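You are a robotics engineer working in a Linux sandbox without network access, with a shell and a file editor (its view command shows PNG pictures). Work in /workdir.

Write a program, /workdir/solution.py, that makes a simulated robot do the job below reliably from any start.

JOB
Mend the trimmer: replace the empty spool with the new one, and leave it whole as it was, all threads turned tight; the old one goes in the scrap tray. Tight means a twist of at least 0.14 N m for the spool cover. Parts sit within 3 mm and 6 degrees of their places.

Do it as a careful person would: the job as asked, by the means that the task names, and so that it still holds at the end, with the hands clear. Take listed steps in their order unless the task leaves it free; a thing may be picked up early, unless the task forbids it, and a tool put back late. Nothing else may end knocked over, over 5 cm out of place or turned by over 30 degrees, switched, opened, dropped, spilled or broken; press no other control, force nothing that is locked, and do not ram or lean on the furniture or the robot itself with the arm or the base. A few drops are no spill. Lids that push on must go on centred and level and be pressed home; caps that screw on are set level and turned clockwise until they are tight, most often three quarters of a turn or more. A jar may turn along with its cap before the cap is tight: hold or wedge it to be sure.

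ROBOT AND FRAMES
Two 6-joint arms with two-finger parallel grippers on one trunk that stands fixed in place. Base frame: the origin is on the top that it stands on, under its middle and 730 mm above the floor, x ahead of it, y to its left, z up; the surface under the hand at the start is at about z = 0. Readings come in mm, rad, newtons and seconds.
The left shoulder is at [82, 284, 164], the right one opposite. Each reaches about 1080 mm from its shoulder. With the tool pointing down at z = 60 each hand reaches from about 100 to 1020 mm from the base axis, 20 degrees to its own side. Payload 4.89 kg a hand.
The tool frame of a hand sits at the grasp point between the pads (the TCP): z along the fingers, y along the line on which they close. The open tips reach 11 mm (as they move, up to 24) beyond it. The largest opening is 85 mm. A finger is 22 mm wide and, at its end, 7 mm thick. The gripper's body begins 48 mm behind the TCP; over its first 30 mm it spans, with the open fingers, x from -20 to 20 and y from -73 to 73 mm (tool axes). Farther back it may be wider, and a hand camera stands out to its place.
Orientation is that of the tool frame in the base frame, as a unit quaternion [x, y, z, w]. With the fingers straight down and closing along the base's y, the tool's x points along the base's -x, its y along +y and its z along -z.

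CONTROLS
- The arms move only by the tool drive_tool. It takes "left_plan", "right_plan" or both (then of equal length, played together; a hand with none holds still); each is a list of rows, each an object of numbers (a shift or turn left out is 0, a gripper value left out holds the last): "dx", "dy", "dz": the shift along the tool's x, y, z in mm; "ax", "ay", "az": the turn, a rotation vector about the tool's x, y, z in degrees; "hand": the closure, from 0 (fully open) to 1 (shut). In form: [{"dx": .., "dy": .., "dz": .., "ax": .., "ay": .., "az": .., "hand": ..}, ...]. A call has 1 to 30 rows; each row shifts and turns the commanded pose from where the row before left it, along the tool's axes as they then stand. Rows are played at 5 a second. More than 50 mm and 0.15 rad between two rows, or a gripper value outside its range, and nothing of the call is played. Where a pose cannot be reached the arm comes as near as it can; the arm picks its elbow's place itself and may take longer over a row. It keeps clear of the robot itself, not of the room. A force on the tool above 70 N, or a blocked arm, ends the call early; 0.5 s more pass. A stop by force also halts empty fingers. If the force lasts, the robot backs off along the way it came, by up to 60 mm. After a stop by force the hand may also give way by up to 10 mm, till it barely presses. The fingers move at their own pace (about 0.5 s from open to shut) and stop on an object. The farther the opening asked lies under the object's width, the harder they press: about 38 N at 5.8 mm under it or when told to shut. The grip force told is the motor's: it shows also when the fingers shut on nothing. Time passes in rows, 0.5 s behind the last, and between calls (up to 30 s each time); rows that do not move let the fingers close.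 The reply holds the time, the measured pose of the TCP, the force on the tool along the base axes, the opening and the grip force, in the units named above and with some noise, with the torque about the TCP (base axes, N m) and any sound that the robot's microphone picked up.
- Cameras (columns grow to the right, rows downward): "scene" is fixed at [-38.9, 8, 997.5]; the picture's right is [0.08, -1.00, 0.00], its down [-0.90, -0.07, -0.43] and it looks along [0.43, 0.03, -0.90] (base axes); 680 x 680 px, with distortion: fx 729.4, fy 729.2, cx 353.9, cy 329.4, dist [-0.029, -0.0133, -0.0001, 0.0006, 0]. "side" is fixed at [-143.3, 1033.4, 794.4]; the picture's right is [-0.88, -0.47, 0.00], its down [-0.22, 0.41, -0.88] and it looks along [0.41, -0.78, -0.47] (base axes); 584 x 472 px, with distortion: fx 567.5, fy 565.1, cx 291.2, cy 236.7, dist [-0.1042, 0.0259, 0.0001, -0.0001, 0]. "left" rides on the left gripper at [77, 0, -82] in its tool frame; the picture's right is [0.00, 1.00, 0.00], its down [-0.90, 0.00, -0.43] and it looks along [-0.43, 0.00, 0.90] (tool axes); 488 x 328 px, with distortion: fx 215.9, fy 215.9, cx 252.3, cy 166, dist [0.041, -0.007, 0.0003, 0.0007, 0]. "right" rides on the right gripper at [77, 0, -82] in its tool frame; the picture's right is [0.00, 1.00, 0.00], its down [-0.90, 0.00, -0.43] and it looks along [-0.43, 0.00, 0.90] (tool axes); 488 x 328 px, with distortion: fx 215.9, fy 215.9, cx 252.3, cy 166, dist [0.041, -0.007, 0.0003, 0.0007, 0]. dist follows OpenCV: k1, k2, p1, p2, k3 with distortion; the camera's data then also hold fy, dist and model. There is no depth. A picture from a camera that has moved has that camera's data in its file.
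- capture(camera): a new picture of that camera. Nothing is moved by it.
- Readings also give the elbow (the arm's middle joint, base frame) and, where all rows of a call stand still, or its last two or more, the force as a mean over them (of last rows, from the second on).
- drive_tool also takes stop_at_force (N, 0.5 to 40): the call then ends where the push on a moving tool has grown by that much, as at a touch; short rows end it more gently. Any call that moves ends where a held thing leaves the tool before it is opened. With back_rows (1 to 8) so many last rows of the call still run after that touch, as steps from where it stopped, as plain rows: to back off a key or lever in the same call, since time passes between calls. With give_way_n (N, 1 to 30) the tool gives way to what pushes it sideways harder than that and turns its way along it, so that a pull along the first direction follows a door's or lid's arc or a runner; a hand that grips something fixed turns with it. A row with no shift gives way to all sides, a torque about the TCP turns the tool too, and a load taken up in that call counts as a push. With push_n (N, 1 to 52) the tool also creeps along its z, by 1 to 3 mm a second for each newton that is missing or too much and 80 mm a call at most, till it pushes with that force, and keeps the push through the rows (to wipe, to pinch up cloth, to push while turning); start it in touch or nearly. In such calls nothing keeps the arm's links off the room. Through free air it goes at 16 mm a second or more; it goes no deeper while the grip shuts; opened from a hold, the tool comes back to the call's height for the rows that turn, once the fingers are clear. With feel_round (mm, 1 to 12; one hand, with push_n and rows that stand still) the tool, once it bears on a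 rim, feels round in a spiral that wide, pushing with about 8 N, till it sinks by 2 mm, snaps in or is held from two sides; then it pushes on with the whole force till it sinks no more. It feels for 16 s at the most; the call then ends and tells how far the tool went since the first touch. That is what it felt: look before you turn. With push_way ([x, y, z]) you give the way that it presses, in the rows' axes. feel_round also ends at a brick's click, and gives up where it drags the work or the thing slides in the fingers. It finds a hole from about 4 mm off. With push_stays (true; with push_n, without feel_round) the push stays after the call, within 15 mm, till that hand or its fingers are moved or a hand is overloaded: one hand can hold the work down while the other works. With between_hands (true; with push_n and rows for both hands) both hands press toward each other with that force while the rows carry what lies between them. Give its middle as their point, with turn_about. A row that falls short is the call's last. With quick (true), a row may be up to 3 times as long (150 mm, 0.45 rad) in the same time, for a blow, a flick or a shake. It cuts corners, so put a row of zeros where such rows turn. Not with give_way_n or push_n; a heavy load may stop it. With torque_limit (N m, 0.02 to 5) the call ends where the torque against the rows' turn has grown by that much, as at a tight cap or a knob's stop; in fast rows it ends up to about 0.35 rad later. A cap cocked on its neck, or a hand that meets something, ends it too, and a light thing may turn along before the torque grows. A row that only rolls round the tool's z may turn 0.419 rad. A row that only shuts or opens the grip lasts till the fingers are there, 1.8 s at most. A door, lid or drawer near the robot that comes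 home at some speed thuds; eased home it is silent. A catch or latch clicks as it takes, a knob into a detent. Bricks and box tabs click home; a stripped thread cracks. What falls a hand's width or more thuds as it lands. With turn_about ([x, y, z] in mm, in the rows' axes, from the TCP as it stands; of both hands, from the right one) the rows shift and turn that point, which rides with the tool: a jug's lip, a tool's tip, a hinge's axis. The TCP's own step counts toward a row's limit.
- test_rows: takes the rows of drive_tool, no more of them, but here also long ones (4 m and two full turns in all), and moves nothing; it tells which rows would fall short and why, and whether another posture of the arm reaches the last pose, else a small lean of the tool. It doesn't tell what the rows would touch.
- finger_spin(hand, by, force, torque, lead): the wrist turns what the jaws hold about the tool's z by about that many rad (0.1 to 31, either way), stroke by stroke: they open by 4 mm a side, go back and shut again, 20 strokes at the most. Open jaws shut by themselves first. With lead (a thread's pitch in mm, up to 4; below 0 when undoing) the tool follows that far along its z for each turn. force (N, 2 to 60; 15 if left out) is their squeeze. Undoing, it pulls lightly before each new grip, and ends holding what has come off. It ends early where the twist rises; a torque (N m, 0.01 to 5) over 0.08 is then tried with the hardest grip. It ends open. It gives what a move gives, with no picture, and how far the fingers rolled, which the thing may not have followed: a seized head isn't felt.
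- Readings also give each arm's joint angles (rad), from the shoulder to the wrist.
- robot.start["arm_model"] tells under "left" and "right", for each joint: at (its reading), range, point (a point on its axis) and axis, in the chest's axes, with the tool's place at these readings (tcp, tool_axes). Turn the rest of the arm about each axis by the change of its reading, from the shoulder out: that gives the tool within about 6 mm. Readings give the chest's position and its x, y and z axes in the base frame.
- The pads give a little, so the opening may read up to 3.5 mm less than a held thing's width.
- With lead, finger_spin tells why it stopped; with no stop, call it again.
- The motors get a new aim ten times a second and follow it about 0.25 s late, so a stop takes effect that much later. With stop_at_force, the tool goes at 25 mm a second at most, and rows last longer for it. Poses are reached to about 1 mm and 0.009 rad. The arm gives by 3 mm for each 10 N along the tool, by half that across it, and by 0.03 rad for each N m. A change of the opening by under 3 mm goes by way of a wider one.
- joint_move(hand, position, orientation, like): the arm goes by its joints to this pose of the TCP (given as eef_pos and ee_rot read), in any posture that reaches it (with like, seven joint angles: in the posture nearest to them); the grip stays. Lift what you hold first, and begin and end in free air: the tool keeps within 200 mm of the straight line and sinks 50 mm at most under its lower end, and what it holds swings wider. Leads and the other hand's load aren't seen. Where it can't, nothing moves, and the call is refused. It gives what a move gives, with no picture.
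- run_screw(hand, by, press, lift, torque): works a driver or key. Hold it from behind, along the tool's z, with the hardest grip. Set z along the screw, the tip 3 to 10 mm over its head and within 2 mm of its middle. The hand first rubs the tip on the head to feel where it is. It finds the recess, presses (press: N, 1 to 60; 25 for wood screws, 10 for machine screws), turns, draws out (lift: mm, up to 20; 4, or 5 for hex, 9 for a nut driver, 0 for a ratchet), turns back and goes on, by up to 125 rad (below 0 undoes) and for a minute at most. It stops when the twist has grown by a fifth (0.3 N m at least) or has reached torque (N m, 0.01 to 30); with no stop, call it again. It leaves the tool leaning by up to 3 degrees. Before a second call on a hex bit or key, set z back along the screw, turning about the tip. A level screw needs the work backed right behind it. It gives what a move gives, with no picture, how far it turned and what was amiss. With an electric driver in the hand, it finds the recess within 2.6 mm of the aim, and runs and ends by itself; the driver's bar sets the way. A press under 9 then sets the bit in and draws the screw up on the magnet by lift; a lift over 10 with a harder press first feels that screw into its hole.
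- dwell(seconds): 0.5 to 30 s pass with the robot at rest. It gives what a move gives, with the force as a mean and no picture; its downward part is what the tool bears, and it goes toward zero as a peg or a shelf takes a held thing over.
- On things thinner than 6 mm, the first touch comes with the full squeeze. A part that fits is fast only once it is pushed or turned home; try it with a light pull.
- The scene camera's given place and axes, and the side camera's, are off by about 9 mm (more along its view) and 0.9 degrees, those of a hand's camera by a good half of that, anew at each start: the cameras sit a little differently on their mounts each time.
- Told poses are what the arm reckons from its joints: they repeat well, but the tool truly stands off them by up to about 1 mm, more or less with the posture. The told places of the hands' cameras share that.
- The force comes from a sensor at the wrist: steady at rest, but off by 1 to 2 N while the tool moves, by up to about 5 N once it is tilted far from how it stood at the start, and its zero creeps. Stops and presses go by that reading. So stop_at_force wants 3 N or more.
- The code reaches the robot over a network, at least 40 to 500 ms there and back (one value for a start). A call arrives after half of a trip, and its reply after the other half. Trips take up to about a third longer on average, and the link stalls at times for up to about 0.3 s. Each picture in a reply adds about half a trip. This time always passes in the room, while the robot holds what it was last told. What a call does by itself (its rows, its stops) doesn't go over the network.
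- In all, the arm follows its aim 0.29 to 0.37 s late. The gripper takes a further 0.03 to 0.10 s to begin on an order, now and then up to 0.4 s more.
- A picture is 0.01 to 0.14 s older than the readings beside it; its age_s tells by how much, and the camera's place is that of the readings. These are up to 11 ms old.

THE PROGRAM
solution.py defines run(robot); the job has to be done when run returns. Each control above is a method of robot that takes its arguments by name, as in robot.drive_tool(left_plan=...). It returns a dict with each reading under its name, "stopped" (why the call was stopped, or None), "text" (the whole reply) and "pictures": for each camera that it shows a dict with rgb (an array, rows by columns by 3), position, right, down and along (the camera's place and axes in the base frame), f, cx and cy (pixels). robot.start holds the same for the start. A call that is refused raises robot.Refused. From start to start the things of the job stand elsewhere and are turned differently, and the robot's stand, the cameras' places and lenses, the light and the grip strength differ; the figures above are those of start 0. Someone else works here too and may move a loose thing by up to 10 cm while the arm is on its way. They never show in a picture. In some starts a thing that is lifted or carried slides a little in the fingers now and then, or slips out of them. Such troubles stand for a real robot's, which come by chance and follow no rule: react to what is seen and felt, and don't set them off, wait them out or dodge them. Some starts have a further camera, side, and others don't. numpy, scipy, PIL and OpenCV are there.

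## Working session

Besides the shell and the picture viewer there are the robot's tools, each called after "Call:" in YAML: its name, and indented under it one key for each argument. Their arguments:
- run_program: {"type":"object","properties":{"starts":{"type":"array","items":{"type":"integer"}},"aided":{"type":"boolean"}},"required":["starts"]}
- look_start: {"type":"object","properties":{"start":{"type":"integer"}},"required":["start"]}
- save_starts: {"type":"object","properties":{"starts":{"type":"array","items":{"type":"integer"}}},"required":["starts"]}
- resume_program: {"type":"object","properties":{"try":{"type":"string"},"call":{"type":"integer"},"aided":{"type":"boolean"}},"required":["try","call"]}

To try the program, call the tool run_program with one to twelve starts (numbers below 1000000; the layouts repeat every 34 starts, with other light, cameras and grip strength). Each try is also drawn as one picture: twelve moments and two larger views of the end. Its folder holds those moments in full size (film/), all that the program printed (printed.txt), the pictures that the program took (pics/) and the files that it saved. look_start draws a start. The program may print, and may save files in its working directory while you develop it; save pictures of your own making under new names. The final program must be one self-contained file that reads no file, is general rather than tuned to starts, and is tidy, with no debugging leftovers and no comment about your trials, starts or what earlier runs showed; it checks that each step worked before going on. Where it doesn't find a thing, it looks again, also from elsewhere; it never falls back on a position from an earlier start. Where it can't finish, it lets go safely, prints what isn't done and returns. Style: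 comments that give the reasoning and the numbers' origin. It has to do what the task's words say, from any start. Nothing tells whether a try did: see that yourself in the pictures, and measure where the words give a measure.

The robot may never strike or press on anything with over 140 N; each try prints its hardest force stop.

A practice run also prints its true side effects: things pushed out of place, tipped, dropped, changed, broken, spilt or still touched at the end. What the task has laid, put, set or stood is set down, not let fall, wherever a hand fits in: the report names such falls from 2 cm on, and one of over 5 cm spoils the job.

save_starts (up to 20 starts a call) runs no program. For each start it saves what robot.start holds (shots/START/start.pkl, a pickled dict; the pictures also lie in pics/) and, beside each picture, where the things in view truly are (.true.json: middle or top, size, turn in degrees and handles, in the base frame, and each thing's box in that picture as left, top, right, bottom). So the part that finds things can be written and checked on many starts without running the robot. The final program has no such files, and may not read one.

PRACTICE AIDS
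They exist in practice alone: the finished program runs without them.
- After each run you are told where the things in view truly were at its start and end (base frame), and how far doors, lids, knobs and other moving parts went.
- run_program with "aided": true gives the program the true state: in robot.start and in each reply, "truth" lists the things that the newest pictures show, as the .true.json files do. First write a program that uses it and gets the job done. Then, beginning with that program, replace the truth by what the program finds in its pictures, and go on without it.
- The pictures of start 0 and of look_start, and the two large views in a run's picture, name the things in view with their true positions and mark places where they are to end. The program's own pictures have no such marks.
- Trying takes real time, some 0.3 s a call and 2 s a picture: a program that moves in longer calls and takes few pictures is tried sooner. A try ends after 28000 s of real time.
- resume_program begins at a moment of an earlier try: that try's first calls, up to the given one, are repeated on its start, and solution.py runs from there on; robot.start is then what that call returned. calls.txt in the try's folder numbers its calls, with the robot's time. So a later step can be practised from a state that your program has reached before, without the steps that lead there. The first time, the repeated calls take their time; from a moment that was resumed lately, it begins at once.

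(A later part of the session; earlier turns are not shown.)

View /workdir/view/m0.png

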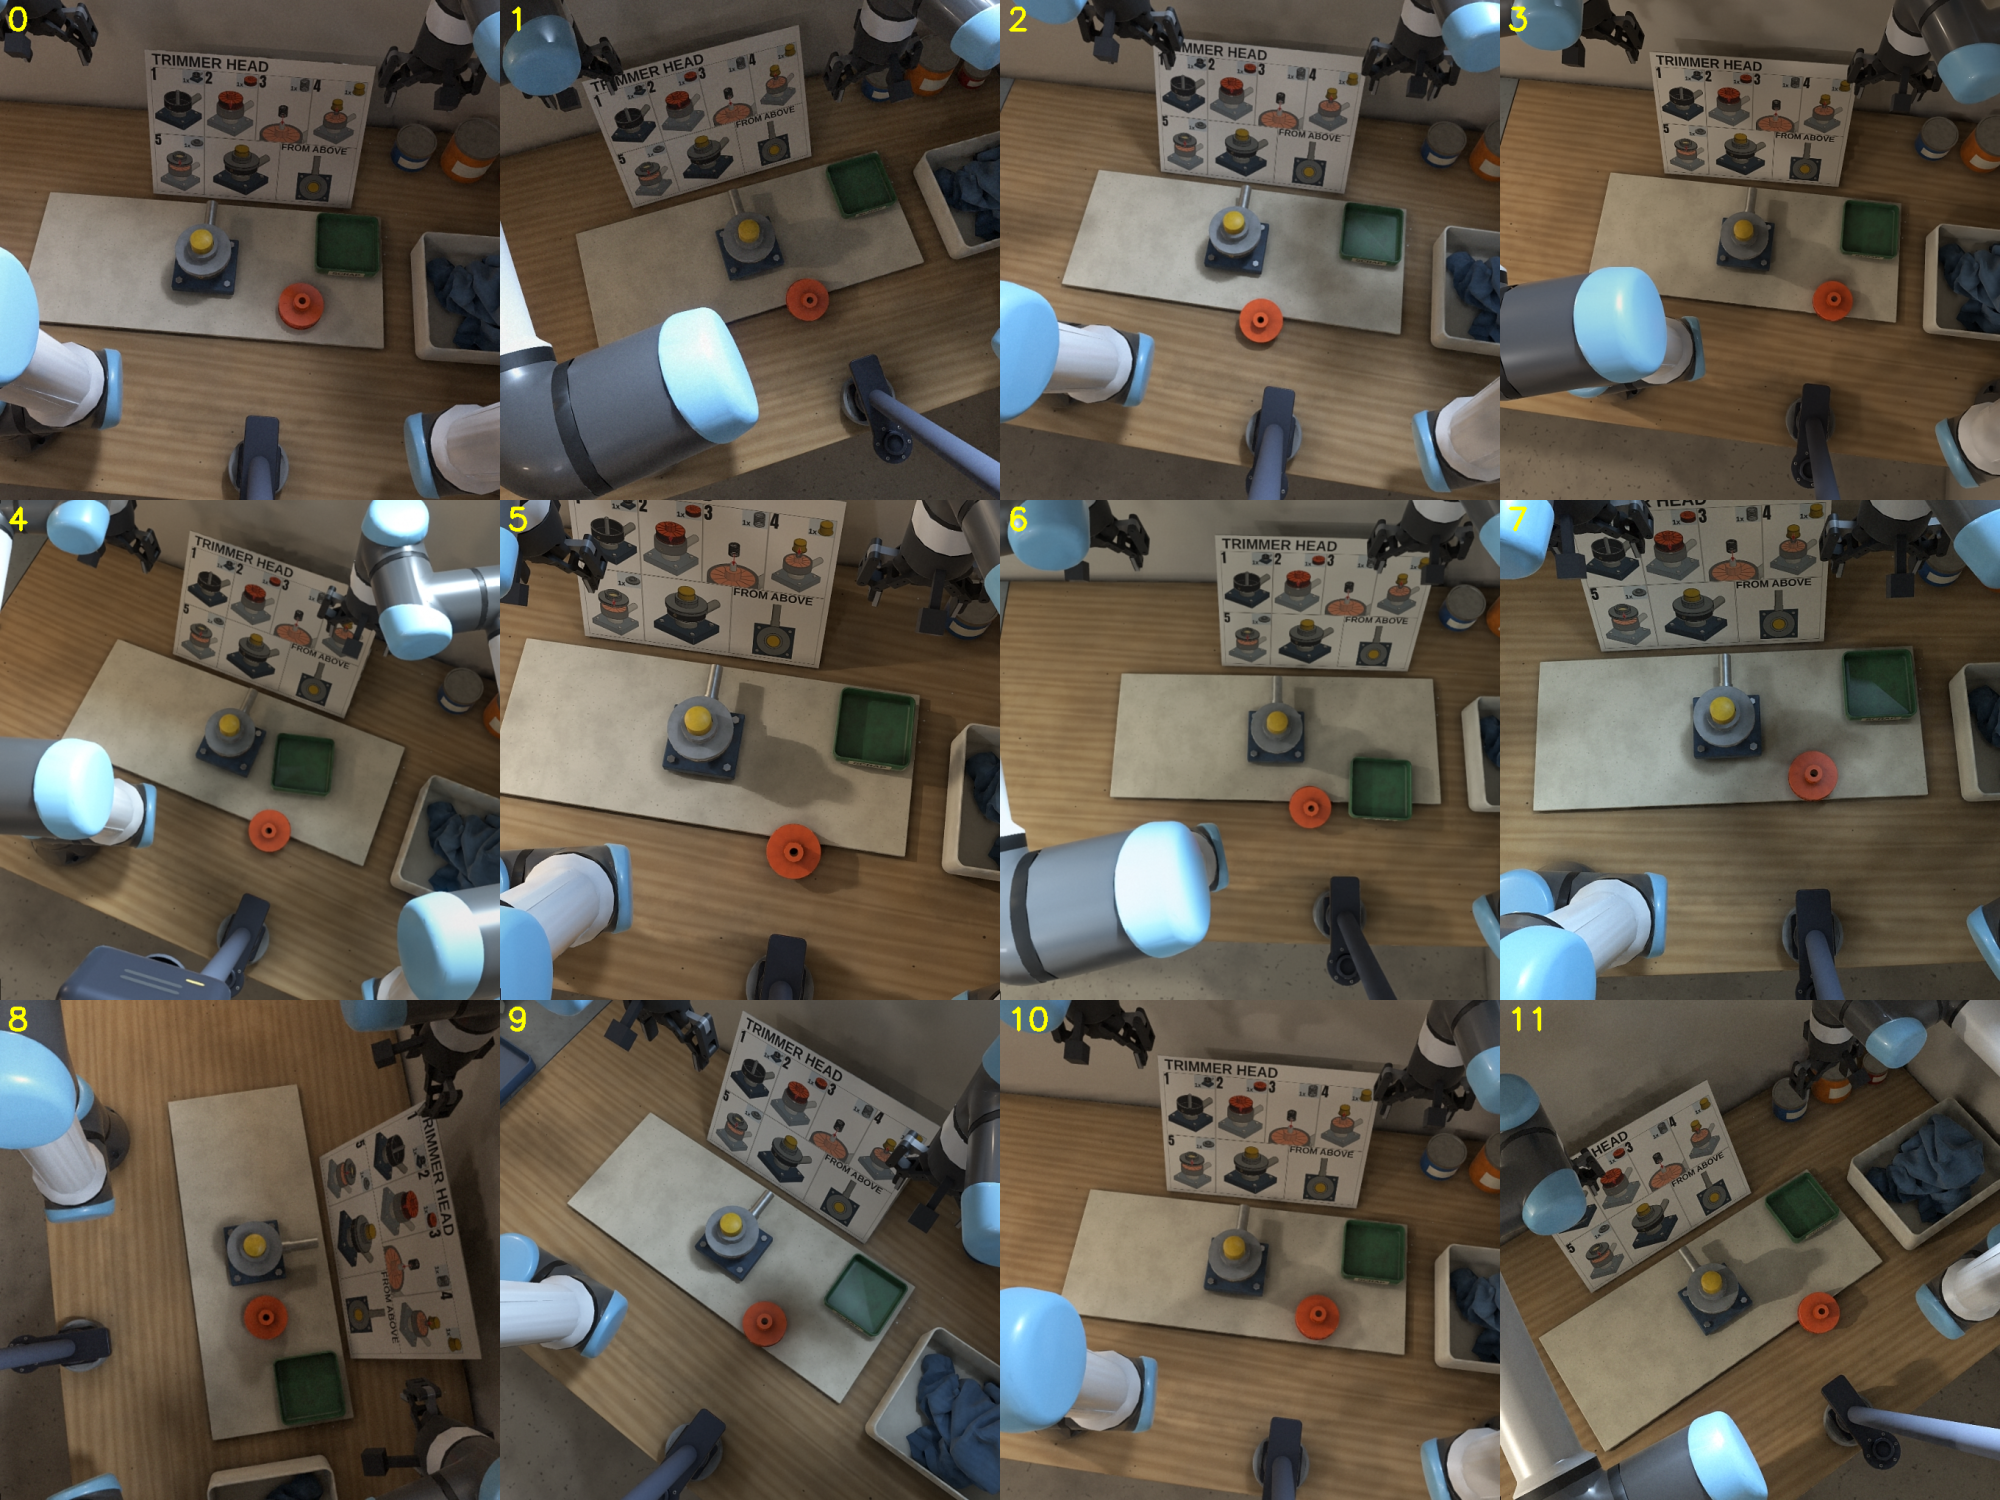

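View /workdir/view/m1.png

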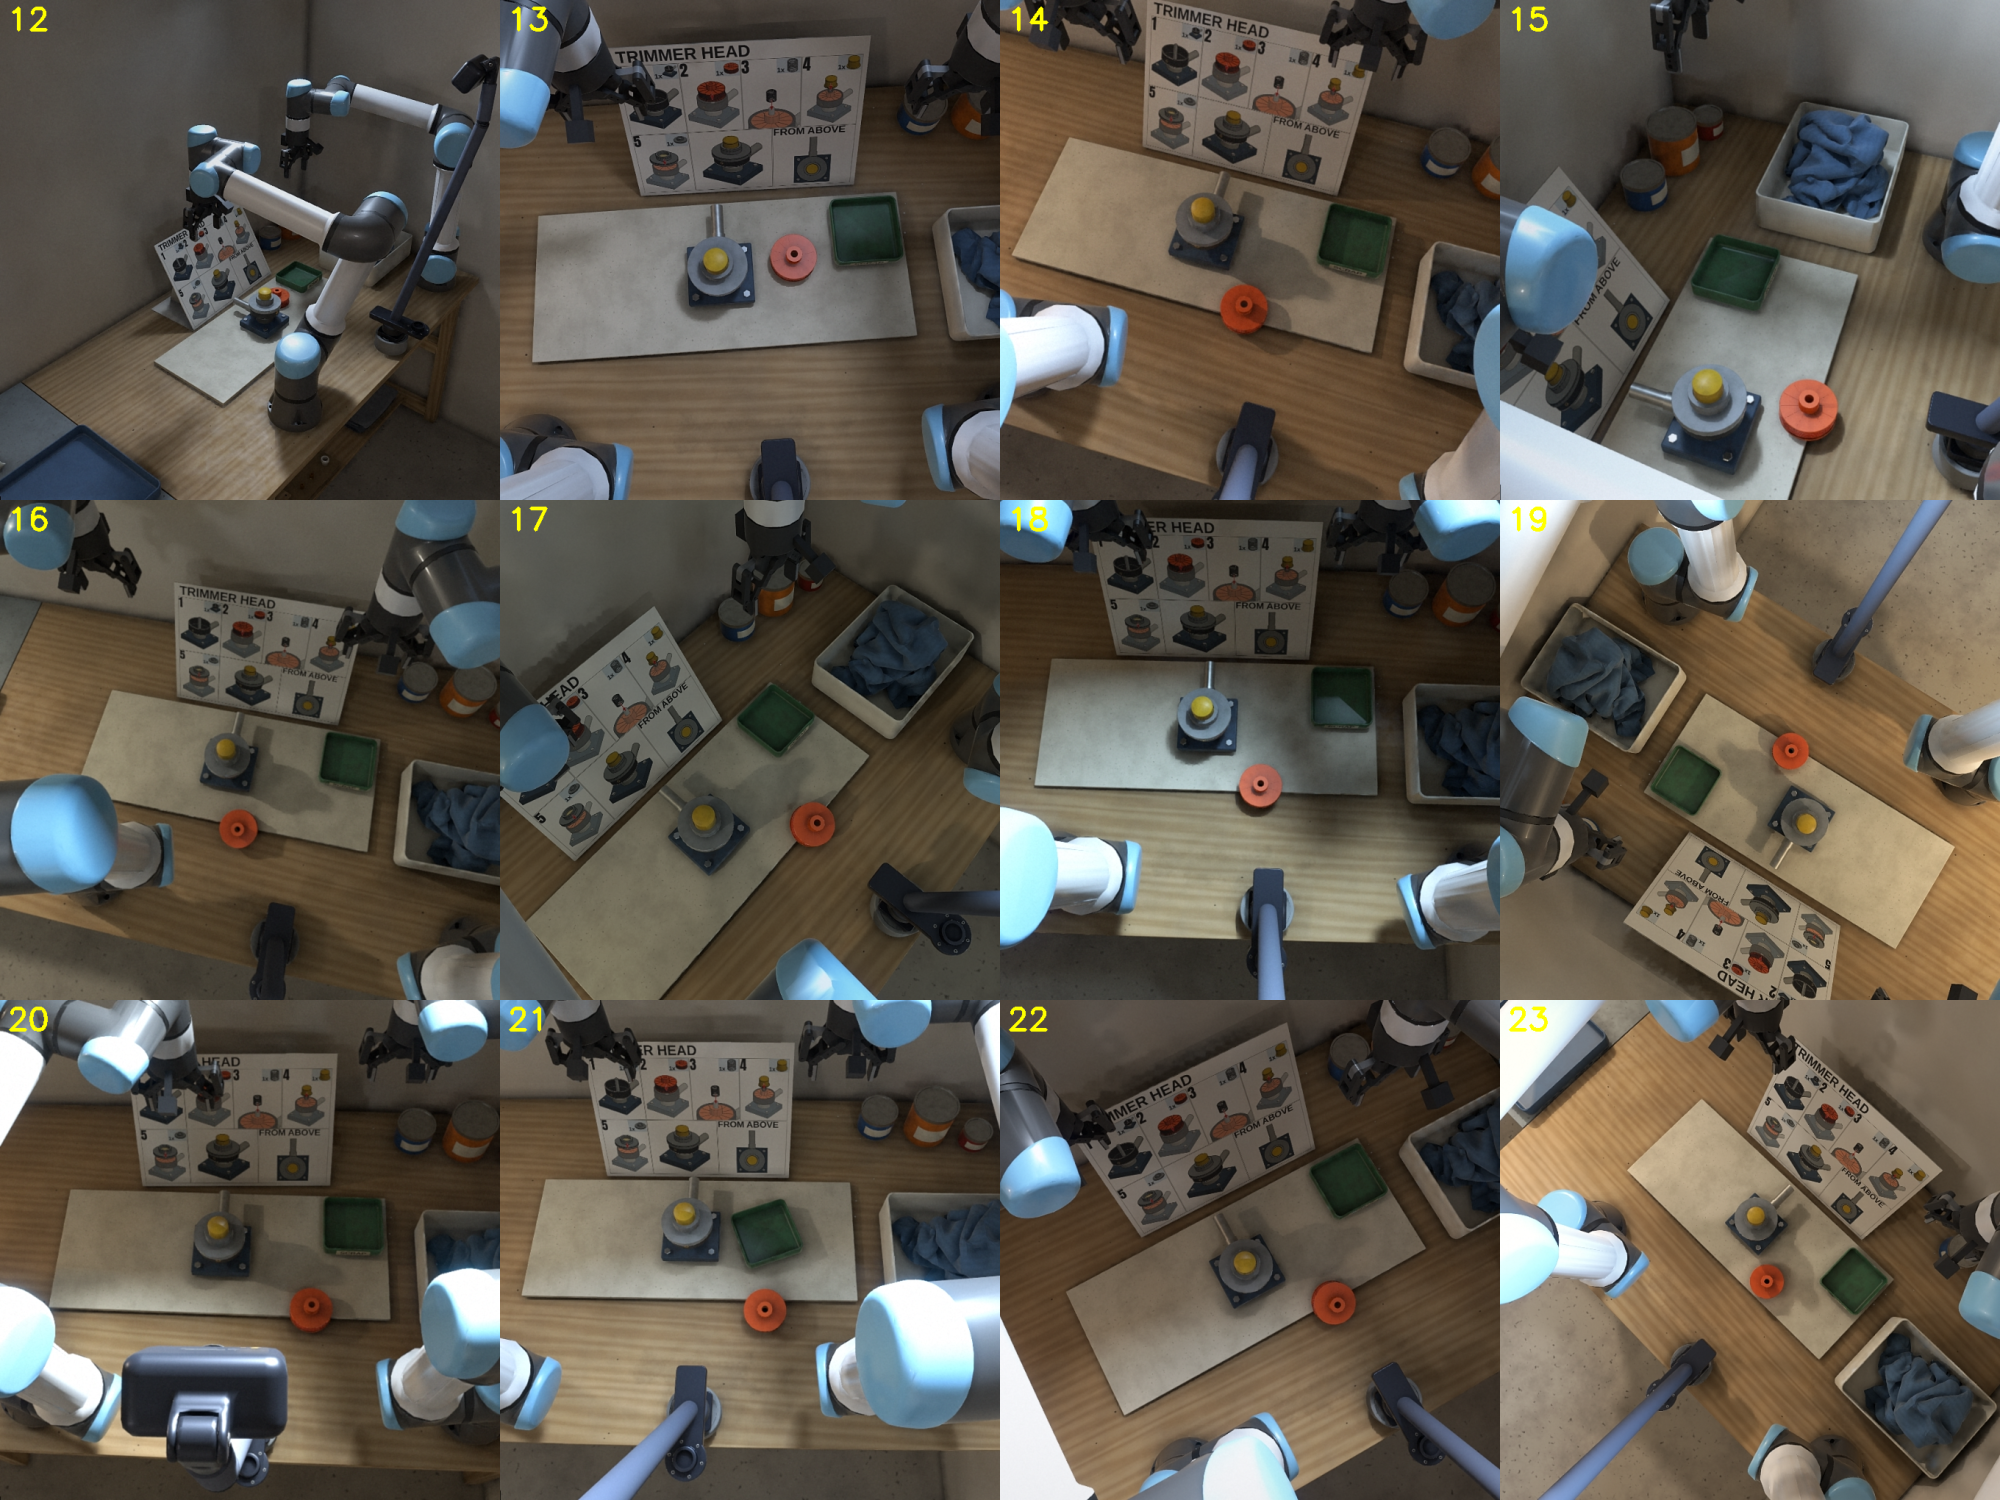

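View /workdir/view/m2.png

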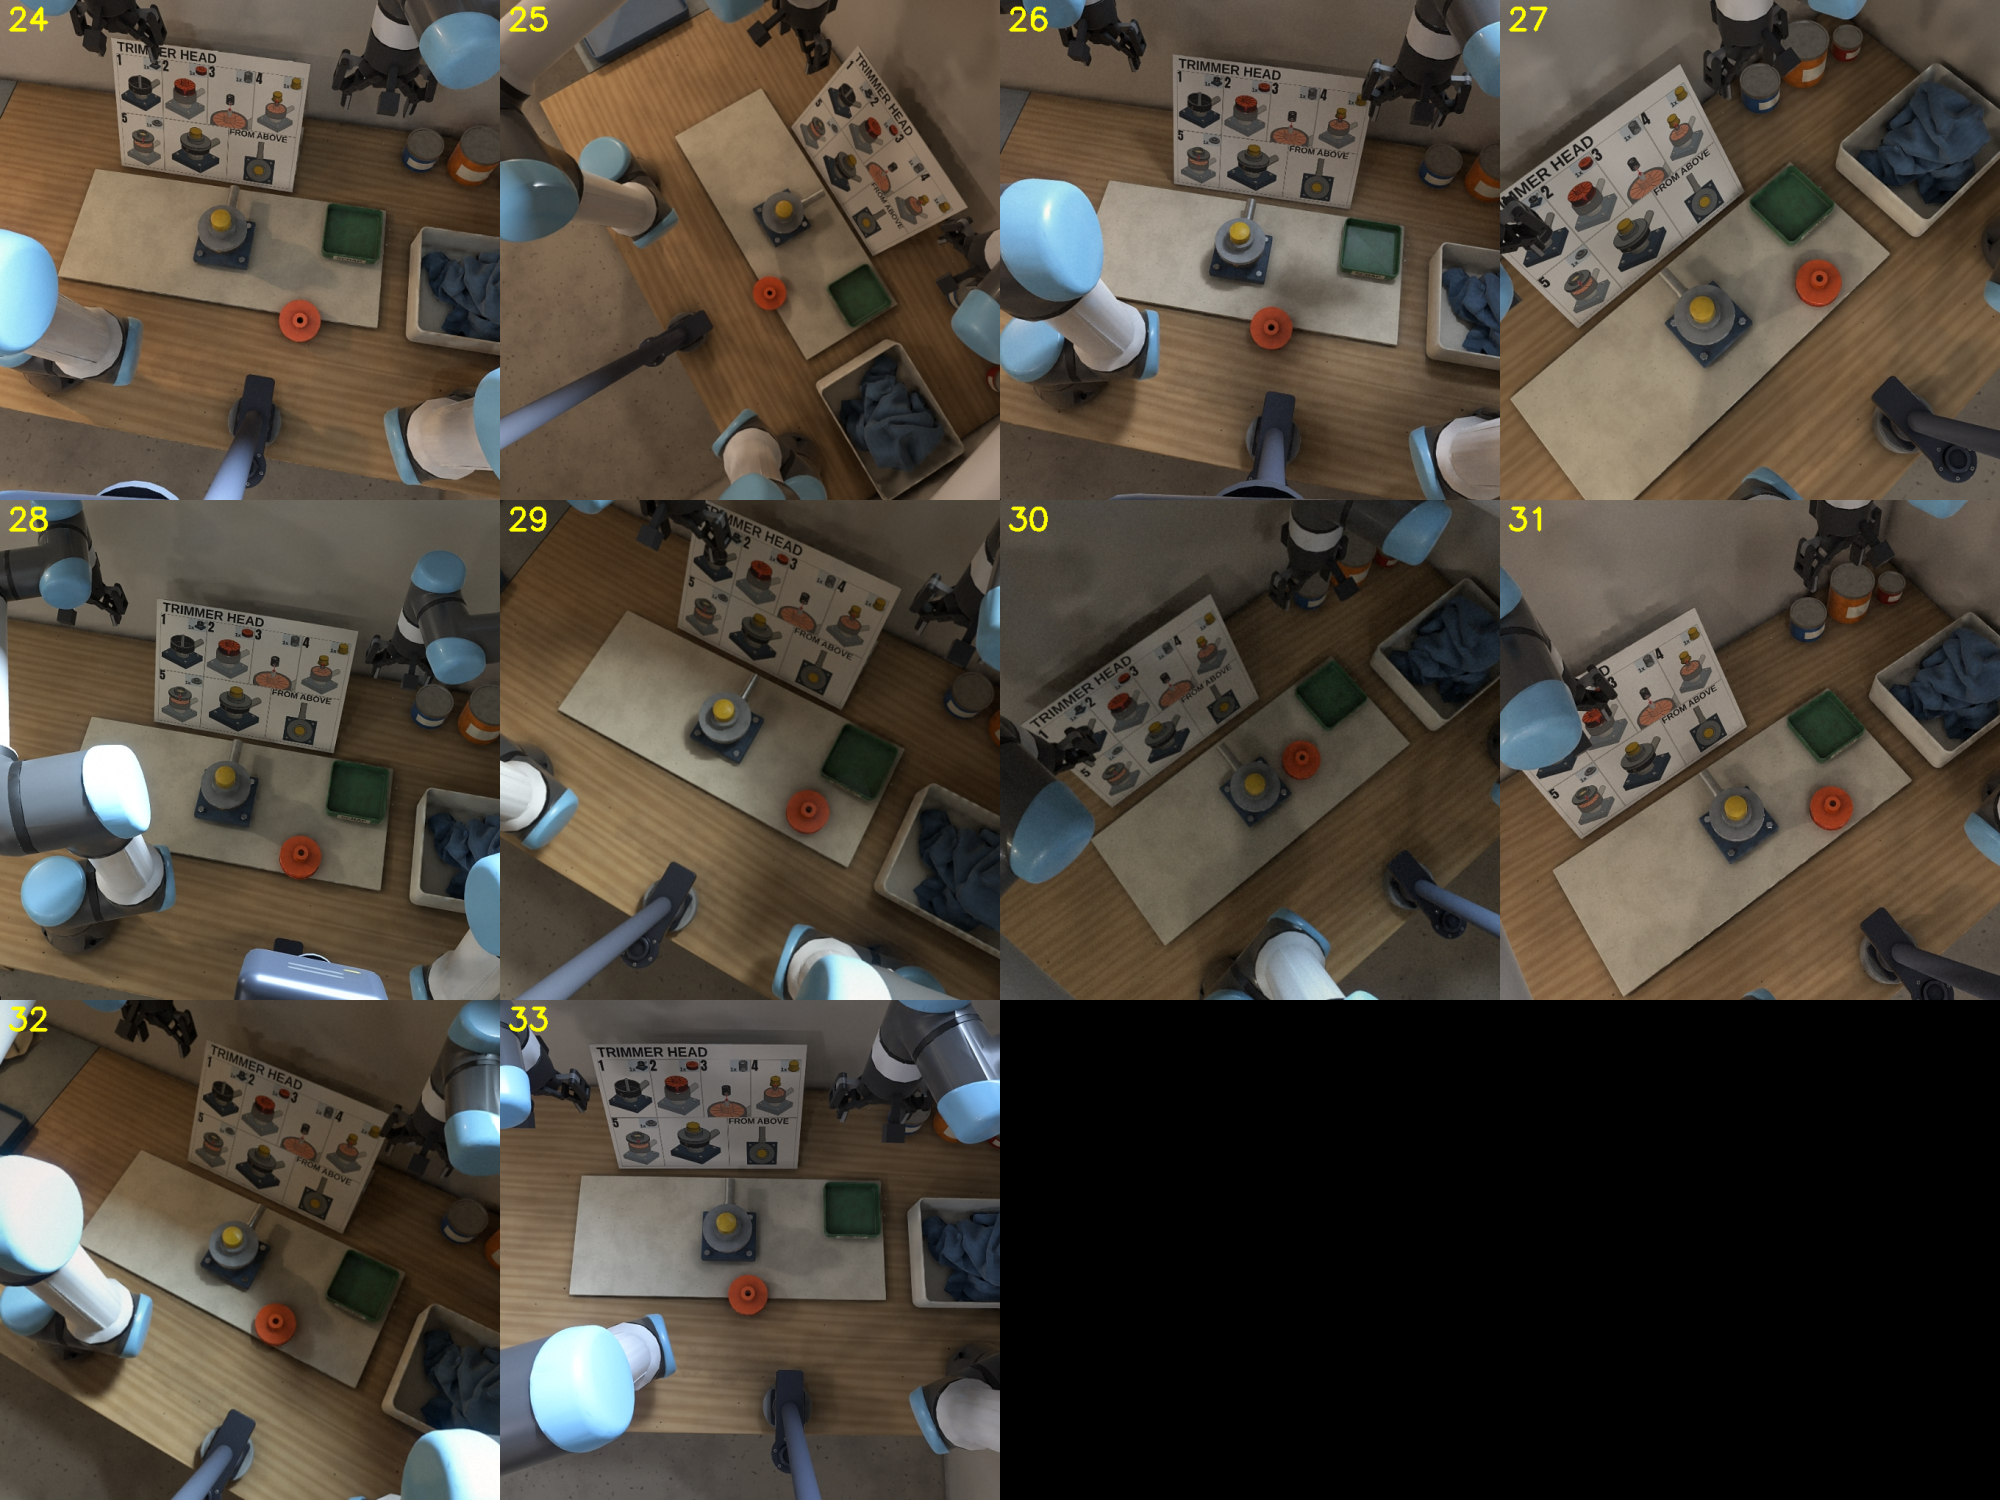

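```bash
cd /workdir; python3 -c "
import cv2
im=cv2.imread('shots/0/pics/000_scene.png')
cv2.imwrite('view/a.png',cv2.resize(cv2.convertScaleAbs(im[60:460,190:530],alpha=1.6),None,fx=3.5,fy=3.5,interpolation=cv2.INTER_CUBIC))"
```

```text
(no output)
```

View /workdir/view/a.png

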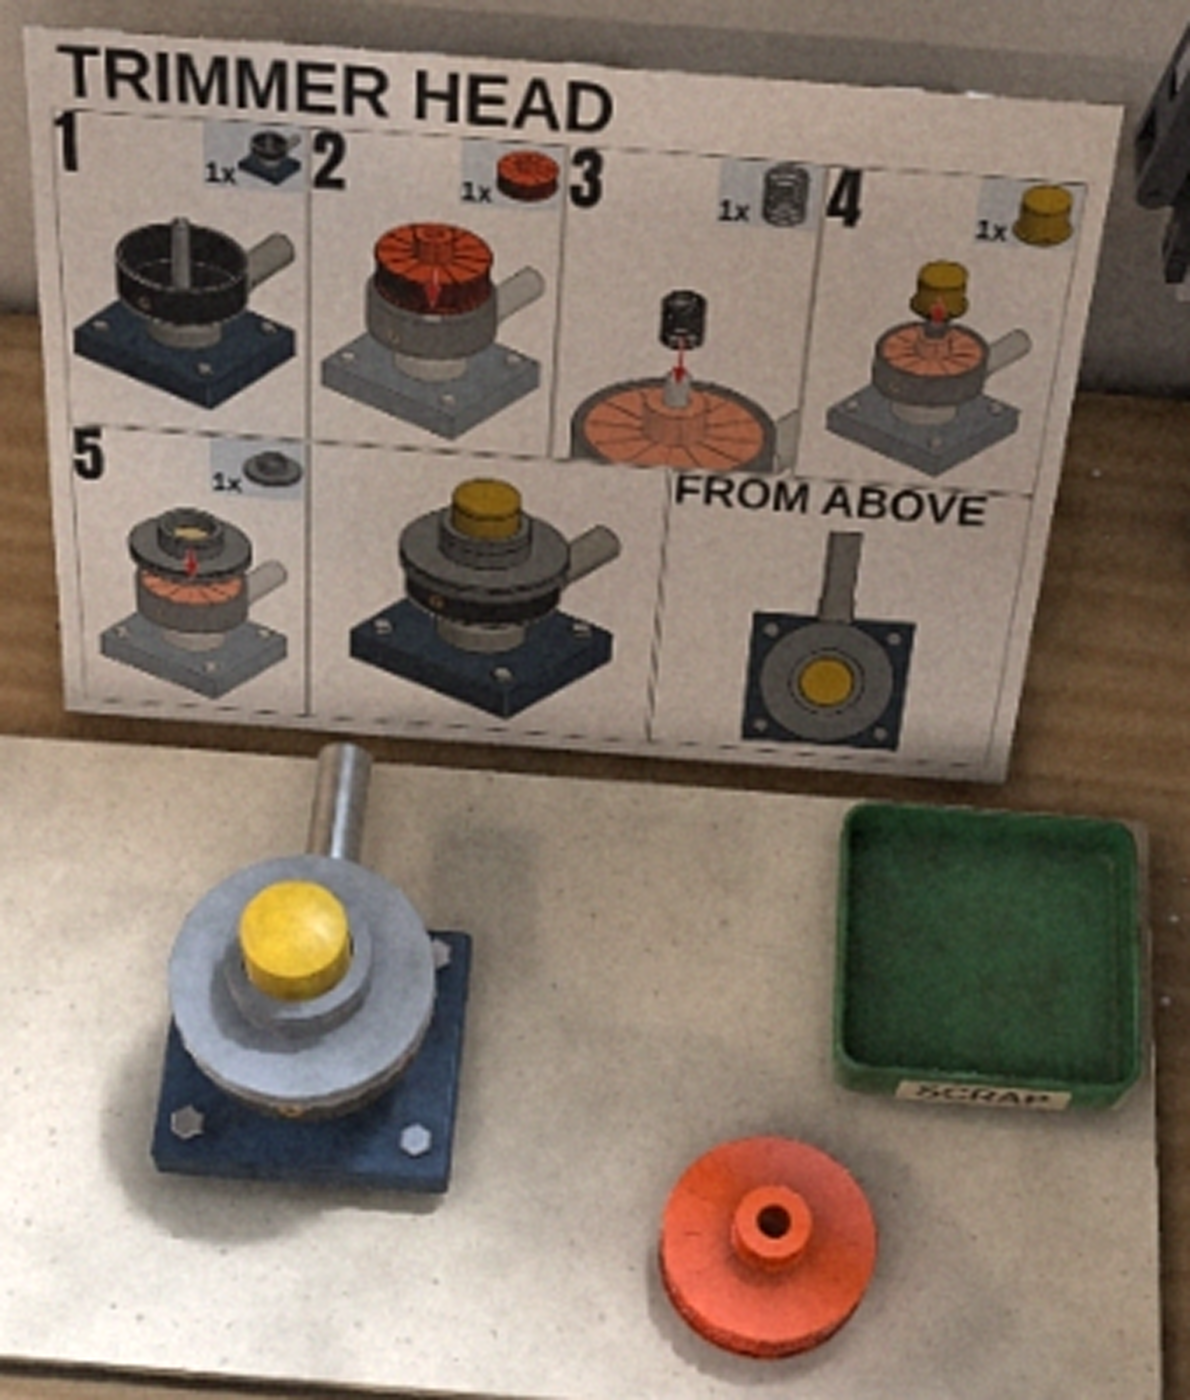

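```bash
cd /workdir; mkdir -p dev; cat > dev/base.py <<'E'
import numpy as np, cv2, pickle
from scipy.spatial.transform import Rotation as Rot
np.set_printoptions(precision=2, suppress=True, linewidth=200)
DOWN = np.diag([-1.0, 1.0, -1.0])
def down(yaw):
    return Rot.from_euler('z', yaw, degrees=True).as_matrix() @ DOWN
class Arm:
    def __init__(s, robot, side):
        s.robot, s.side, s.r = robot, side, robot.start
        s.log = []
    def get(s, k): return np.array(s.r[f'{s.side}_{k}'], float)
    @property
    def p(s): return s.get('eef_pos')
    @property
    def R(s): return Rot.from_quat(s.get('ee_rot')).as_matrix()
    def show(s, tag=''):
        e = (Rot.from_matrix(s.R @ DOWN)).as_euler('zyx', degrees=True)
        print(tag, 't', s.r['time'], 'p', s.p, 'ypr', e, 'F', s.get('ft_force'), 'T', s.r[s.side+'_torque'], 'w', s.get('gripper_width'), s.get('grasp_force'), 'j7', s.get('joint angles')[-1], s.r['stopped'], list(s.r.get('pictures', {})))
    def drive(s, rows, **k):
        s.r = s.robot.drive_tool(**{s.side + '_plan': rows}, **k)
        return s.r
    def rows(s, p, R=None, step=30, turn=0.13, hand=None):
        p0, R0 = s.p, s.R
        if R is None: R = R0
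        w = Rot.from_matrix(R0.T @ R).as_rotvec()
        n = max(1, int(np.ceil(max(np.linalg.norm(p - p0) / step, np.linalg.norm(w) / turn))))
        out = []
        for i in range(n):
            Ri = R0 @ Rot.from_rotvec(w * i / n).as_matrix()
            d = Ri.T @ (p - p0) / n
            a = np.degrees(w / n)
            row = dict(dx=d[0], dy=d[1], dz=d[2], ax=a[0], ay=a[1], az=a[2])
            if hand is not None: row['hand'] = hand
            out.append({k: float(v) for k, v in row.items()})
        return out
    def go(s, p, R=None, step=30, turn=0.13, hand=None, **k):
        rows = s.rows(np.array(p, float), R, step, turn, hand)
        while rows:
            s.drive(rows[:30], **k); rows = rows[30:]
            if s.r['stopped']: break
        return s.r
    def snap(s, tag, cam=None):
        r = s.robot.capture(camera=cam or s.side)
        s.log.append((tag, r, s.r))
        pickle.dump(s.log, open('log.pkl', 'wb'))
        return r
def truth(r, name):
    for t in r.get('truth', []):
        if t['name'] == name: return t
E
cat > dev/e1.py <<'E'
def run(robot):
    a = Arm(robot, 'left')
    print(robot.start['truth'])
    c = np.array(truth(robot.start, 'bump button')['centre'])
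    a.go([c[0], c[1], 300], down(0)); a.show(); print(a.r['text']); print(a.r.keys())
    r = a.snap('high'); print(r['text']); print(r.keys()); print(r['truth'])
    a.go([c[0], c[1], 200], down(0)); a.show(); a.snap('a')
    a.go([c[0], c[1], 165], down(0)); a.show(); a.snap('a')
    a.go([c[0], c[1], 200], down(90)); a.show(); a.snap('a')
    a.go([c[0], c[1], 200], down(0)); a.show()
    a.go([c[0], c[1], 200], down(-90)); a.show(); a.snap('a')
    a.go([c[0], c[1], 200], down(-170)); a.show(); a.snap('a')
    a.go([c[0], c[1], 200], down(-90)); a.show()
    a.go([c[0]-20, c[1]+100, 100], down(-90)); a.show(); a.snap('a')
    a.go([c[0], c[1]+100, 250], down(-90)); a.show();
    a.go([290, -59, 250], down(0)); a.show(); a.snap('a')
    a.go([290, -59, 110], down(0)); a.show(); a.snap('a')
    a.go([290, -59, 250], down(0)); a.show();
    a.go([c[0], c[1], 200], down(0)); a.show()
    for i in range(3):
        a.drive([{}]); a.show('still')
E
cat dev/base.py dev/e1.py > solution.py
```

```text
(no output)
```

Call:
run_program:
  starts: [0]
  aided: true

```text
start 0: the program ran to its end; ended at 38 s after 26 calls; force stops 0; side effects: none; picture: runs/003_start0/film.png
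truly, at the start (base frame, mm): new spool middle [290.0, -59.0, 35.0], turned 31.0 degrees; bump button middle [360.0, 130.0, 129.0], turned -90.0 degrees; spool cover middle [360.0, 130.0, 107.0], turned -90.0 degrees; scrap tray top [425.0, -145.0, 16.0], turned 90.0 degrees; scrap tray middle [425.0, -145.0, 27.0], turned -90.0 degrees; grease tin middle [670.0, -290.0, 31.0], turned -90.0 degrees; leaflet middle [619.0, 52.0, 133.0], turned -90.0 degrees; hand cleaner tin middle [660.0, -410.0, 50.0], turned -90.0 degrees; blue t-shirt middle [333.0, -453.0, 48.0], its own corners (two of the hem, then the upper outer ends) [[427.0, -444.0, 8.0], [323.0, -472.0, 6.0], [414.0, -324.0, 16.0], [402.0, -512.0, 5.0]], the middle of its top edge [223.0, -420.0, 9.0], 12% lying open; trimmer head middle [395.0, 130.0, 72.0], turned -90.0 degrees; washing basket middle [325.0, -430.0, 43.0], turned -90.0 degrees
truly, at the end (base frame, mm): new spool middle [290.0, -59.0, 35.0], turned 31.0 degrees; bump button middle [360.0, 130.0, 129.0], turned -90.0 degrees; spool cover middle [360.0, 130.0, 107.0], turned -90.0 degrees; scrap tray top [425.0, -145.0, 16.0], turned 90.0 degrees; trimmer head middle [395.0, 130.0, 72.0], turned -90.0 degrees; cream work board middle [365.0, 130.0, 6.0], turned -90.0 degrees; leaflet middle [619.0, 52.0, 133.0], turned -90.0 degrees; scrap tray middle [425.0, -145.0, 27.0], turned -90.0 degrees; grease tin middle [670.0, -290.0, 31.0], turned -90.0 degrees; hand cleaner tin middle [660.0, -410.0, 50.0], turned -90.0 degrees; blue t-shirt middle [333.0, -453.0, 48.0], its own corners (two of the hem, then the upper outer ends) [[427.0, -444.0, 8.0], [323.0, -472.0, 6.0], [414.0, -324.0, 16.0], [402.0, -512.0, 5.0]], the middle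 of its top edge [223.0, -420.0, 9.0], 12% lying open; washing basket middle [325.0, -430.0, 43.0], turned -90.0 degrees
 'yaw': -90.0, 'tilt': 0, 'foot_top_z': [0.0, 100.0]}, {'name': 'blue t-shirt', 'centre': [333.0, -453.0, 48.0], 'corners': [[249.0, -352.0, 6.0], [270.0, -528.0, 65.0], [424.0, -524.0, 7.0], [398.0, -305.0, 11.0]], 'top_z': 148.0, 'own_corners': [[427.0, -444.0, 8.0], [323.0, -472.0, 6.0], [414.0, -324.0, 16.0], [402.0, -512.0, 5.0]], 'lies_open': 0.12, 'neck': [223.0, -420.0, 9.0]}, {'name': 'washing basket', 'centre': [325.0, -430.0, 43.0], 'size': [300.0, 230.0, 85.0], 'yaw': -90.0, 'tilt': 0, 'foot_top_z': [0.0, 85.0]}]
 t 4.5 p [360.4 129.3 199.6] ypr [ 0.    0.11 -0.  ] F [0.6 0.2 0.8] T [-0.03, 0.07, 0.02] w 85.1 0.1 j7 0.443 None []
 t 5.8 p [360.1 130.5 165.5] ypr [ 0.    0.11 -0.  ] F [0.  0.  0.7] T [0.01, -0.01, 0.01] w 85.1 0.2 j7 0.44 None []
 t 9.2 p [360.  129.9 200.7] ypr [90.32 -0.16  0.16] F [ 0.3 -0.1  0.5] T [0.0, 0.05, -0.02] w 85.1 0.0 j7 2.018 None []
 t 12.7 p [359.8 130.1 199.2] ypr [-0.46 -0.11 -0.34] F [0.  0.4 0.5] T [-0.05, 0.0, 0.0] w 85.1 0.1 j7 0.431 None []
 t 16.0 p [360.  130.1 200.5] ypr [-90.16   0.41  -0.24] F [-0.1  0.1  0.2] T [-0.01, 0.01, -0.02] w 85.1 0.0 j7 -1.136 None []
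 t 19.0 p [359.9 129.7 200. ] ypr [-169.9    -0.09    0.24] F [0.  0.4 0.2] T [-0.03, 0.03, 0.01] w 85.1 0.1 j7 -2.52 None []
 t 22.1 p [360.1 129.8 199.9] ypr [-90.    -0.24   0.08] F [0.8 0.1 0.1] T [0.02, 0.13, 0.02] w 85.1 0.0 j7 -1.126 None []
 t 23.8 p [339.7 229.8 100. ] ypr [-90.08   0.    -0.32] F [ 0.  -0.5  0.1] T [0.1, 0.0, 0.0] w 85.1 0.1 j7 -1.388 None []
 t 25.8 p [359.8 229.5 250.1] ypr [-90.16   0.    -0.16] F [-0.1 -0.3  0.2] T [0.05, -0.01, -0.01] w 85.1 0.1 j7 -1.396 None []
 t 29.1 p [291.6 -59.1 248.2] ypr [0.34 0.12 0.46] F [0.4 1.3 0.5] T [-0.18, 0.08, 0.01] w 85.1 0.1 j7 0.873 None []
 t 30.9 p [290.5 -59.4 110.2] ypr [ 0.23  0.23 -0.  ] F [-0.4  0.2  0.5] T [0.0, -0.06, 0.02] w 85.1 0.0 j7 0.871 None []
 t 33.0 p [289.1 -58.5 250.7] ypr [-0.34 -0.34 -0.12] F [0.  0.3 0. ] T [-0.01, 0.0, 0.0] w 85.1 0.0 j7 0.864 None []
 t 35.1 p [359.4 129.9 200.1] ypr [ 0.23 -0.11  0.  ] F [ 0.1 -0.6 -0.1] T [0.1, 0.01, -0.01] w 85.1 0.0 j7 0.447 None []
still t 36.0 p [359.5 129.9 200. ] ypr [ 0.23 -0.11  0.23] F [-0.1 -0.9 -0.1] T [0.13, -0.03, -0.01] w 85.1 0.2 j7 0.449 None []
still t 36.9 p [359.5 129.9 200. ] ypr [ 0.23 -0.11  0.23] F [-0.5 -0.4 -0.5] T [0.07, -0.1, -0.01] w 85.1 0.1 j7 0.449 None []
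still t 37.7 p [359.5 129.9 200. ] ypr [ 0.23 -0.11  0.23] F [-0.5 -0.5 -0.1] T [0.07, -0.08, -0.01] w 85.1 0.1 j7 0.449 None []
```

```bash
cd /workdir; ls runs/003_start0 runs/003_start0/pics; grep -v "^\[{" runs/003_start0/printed.txt | head -50 | cut -c1-400; cat runs/003_start0/calls.txt | head -8 | cut -c1-300; ls
cat > dev/sheet.py <<'E'
import sys,cv2,glob,numpy as np
def sheet(files,out,cols=3,scale=1.3,gain=1.3,crop=None):
    ims=[]
    for f in files:
        im=cv2.imread(f)
        if crop: im=im[crop[1]:crop[3],crop[0]:crop[2]]
        im=cv2.convertScaleAbs(cv2.resize(im,None,fx=scale,fy=scale,interpolation=cv2.INTER_CUBIC),alpha=gain)
        cv2.putText(im,f.split('/')[-1][:-4],(5,18),0,0.6,(0,255,255),1); ims.append(im)
    H=max(i.shape[0] for i in ims);W=max(i.shape[1] for i in ims)
    ims=[cv2.copyMakeBorder(i,0,H-i.shape[0],0,W-i.shape[1],0) for i in ims]
    while len(ims)%cols: ims.append(ims[0]*0)
    cv2.imwrite(out,np.vstack([np.hstack(ims[i:i+cols]) for i in range(0,len(ims),cols)]))
if __name__=='__main__':
    import argparse
    p=argparse.ArgumentParser();p.add_argument('f',nargs='+');p.add_argument('-c',type=int,default=3);p.add_argument('-s',type=float,default=1.0);p.add_argument('-g',type=float,default=1.3);p.add_argument('--crop',type=int,nargs=4)
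    a=p.parse_args();sheet(a.f,'view/a.png',a.c,a.s,a.g,a.crop)
E
python3 dev/sheet.py runs/003_start0/pics/*left.png -s 1.2
```

```text
runs/003_start0:
calls.txt
film
film.png
log.pkl
pics
printed.txt
solution.py

runs/003_start0/pics:
000_left.json
000_left.png
000_right.json
000_right.png
000_scene.json
000_scene.png
000_side.json
000_side.png
002_left.json
002_left.png
004_left.json
004_left.png
007_left.json
007_left.png
009_left.json
009_left.png
013_left.json
013_left.png
016_left.json
016_left.png
019_left.json
019_left.png
023_left.json
023_left.png
026_left.json
026_left.png
 t 2.9 p [359.5 130.2 300.3] ypr [ 0.   -0.11  0.11] F [0.5 0.3 0.4] T [-0.02, 0.09, -0.01] w 85.1 0.1 j7 0.443 None []
time: 2.9
left_eef_pos: [359.5, 130.2, 300.3]
left_ee_rot: [0.0, 1.0, 0.001, 0.001]
left_ft_force: [0.5, 0.3, 0.4]
left_torque: [-0.02, 0.09, -0.01]
left_gripper_width: 85.1
left_grasp_force: 0.1
left_joint angles: [0.443, -0.227, 0.0, 1.888, 1.662, 1.574, 0.443]
left_elbow: [-28.9, 454.9, 577.9]
right_eef_pos: [522.4, -203.4, 355.5]
right_ee_rot: [0.0, 1.0, 0.0, 0.0]
right_ft_force: [0.2, -0.3, 0.2]
right_torque: [0.04, 0.02, 0.0]
right_gripper_width: 85.1
right_grasp_force: 0.0
right_joint angles: [0.173, 0.002, 0.0, 1.546, 1.55, 1.571, 0.173]
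right_elbow: [59.9, -412.9, 588.9]
left joints allow a turn about the tool's z of: [3.491, -2.618]
chest position: [-0.1, -0.1, 164.0]
chest axes: [[1.0, 0.0, 0.0], [0.0, 1.0, 0.0], [0.0, 0.0, 1.0]]
dict_keys(['stopped', 'text', 'time', 'left_eef_pos', 'left_ee_rot', 'left_ft_force', 'left_torque', 'left_gripper_width', 'left_grasp_force', 'left_joint angles', 'left_elbow', 'right_eef_pos', 'right_ee_rot', 'right_ft_force', 'right_torque', 'right_gripper_width', 'right_grasp_force', 'right_joint angles', 'right_elbow', "left joints allow a turn about the tool's z of", 'chest position', 'chest
taken
dict_keys(['stopped', 'text', 'taken', 'truth', 'pictures'])
 t 4.5 p [360.4 129.3 199.6] ypr [ 0.    0.11 -0.  ] F [0.6 0.2 0.8] T [-0.03, 0.07, 0.02] w 85.1 0.1 j7 0.443 None []
 t 5.8 p [360.1 130.5 165.5] ypr [ 0.    0.11 -0.  ] F [0.  0.  0.7] T [0.01, -0.01, 0.01] w 85.1 0.2 j7 0.44 None []
 t 9.2 p [360.  129.9 200.7] ypr [90.32 -0.16  0.16] F [ 0.3 -0.1  0.5] T [0.0, 0.05, -0.02] w 85.1 0.0 j7 2.018 None []
 t 12.7 p [359.8 130.1 199.2] ypr [-0.46 -0.11 -0.34] F [0.  0.4 0.5] T [-0.05, 0.0, 0.0] w 85.1 0.1 j7 0.431 None []
 t 16.0 p [360.  130.1 200.5] ypr [-90.16   0.41  -0.24] F [-0.1  0.1  0.2] T [-0.01, 0.01, -0.02] w 85.1 0.0 j7 -1.136 None []
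 t 19.0 p [359.9 129.7 200. ] ypr [-169.9    -0.09    0.24] F [0.  0.4 0.2] T [-0.03, 0.03, 0.01] w 85.1 0.1 j7 -2.52 None []
 t 22.1 p [360.1 129.8 199.9] ypr [-90.    -0.24   0.08] F [0.8 0.1 0.1] T [0.02, 0.13, 0.02] w 85.1 0.0 j7 -1.126 None []
 t 23.8 p [339.7 229.8 100. ] ypr [-90.08   0.    -0.32] F [ 0.  -0.5  0.1] T [0.1, 0.0, 0.0] w 85.1 0.1 j7 -1.388 None []
 t 25.8 p [359.8 229.5 250.1] ypr [-90.16   0.    -0.16] F [-0.1 -0.3  0.2] T [0.05, -0.01, -0.01] w 85.1 0.1 j7 -1.396 None []
 t 29.1 p [291.6 -59.1 248.2] ypr [0.34 0.12 0.46] F [0.4 1.3 0.5] T [-0.18, 0.08, 0.01] w 85.1 0.1 j7 0.873 None []
 t 30.9 p [290.5 -59.4 110.2] ypr [ 0.23  0.23 -0.  ] F [-0.4  0.2  0.5] T [0.0, -0.06, 0.02] w 85.1 0.0 j7 0.871 None []
 t 33.0 p [289.1 -58.5 250.7] ypr [-0.34 -0.34 -0.12] F [0.  0.3 0. ] T [-0.01, 0.0, 0.0] w 85.1 0.0 j7 0.864 None []
 t 35.1 p [359.4 129.9 200.1] ypr [ 0.23 -0.11  0.  ] F [ 0.1 -0.6 -0.1] T [0.1, 0.01, -0.01] w 85.1 0.0 j7 0.447 None []
still t 36.0 p [359.5 129.9 200. ] ypr [ 0.23 -0.11  0.23] F [-0.1 -0.9 -0.1] T [0.13, -0.03, -0.01] w 85.1 0.2 j7 0.449 None []
still t 36.9 p [359.5 129.9 200. ] ypr [ 0.23 -0.11  0.23] F [-0.5 -0.4 -0.5] T [0.07, -0.1, -0.01] w 85.1 0.1 j7 0.449 None []
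still t 37.7 p [359.5 129.9 200. ] ypr [ 0.23 -0.11  0.23] F [-0.5 -0.5 -0.1] T [0.07, -0.08, -0.01] w 85.1 0.1 j7 0.449 None []
1 2.9 s drive_tool
2 3.0 s capture
3 4.5 s drive_tool
4 4.6 s capture
5 5.8 s drive_tool
6 5.9 s capture
7 9.2 s drive_tool
8 9.3 s capture
dev
mont.py
pics
runs
shots
solution.py
start0
view
```

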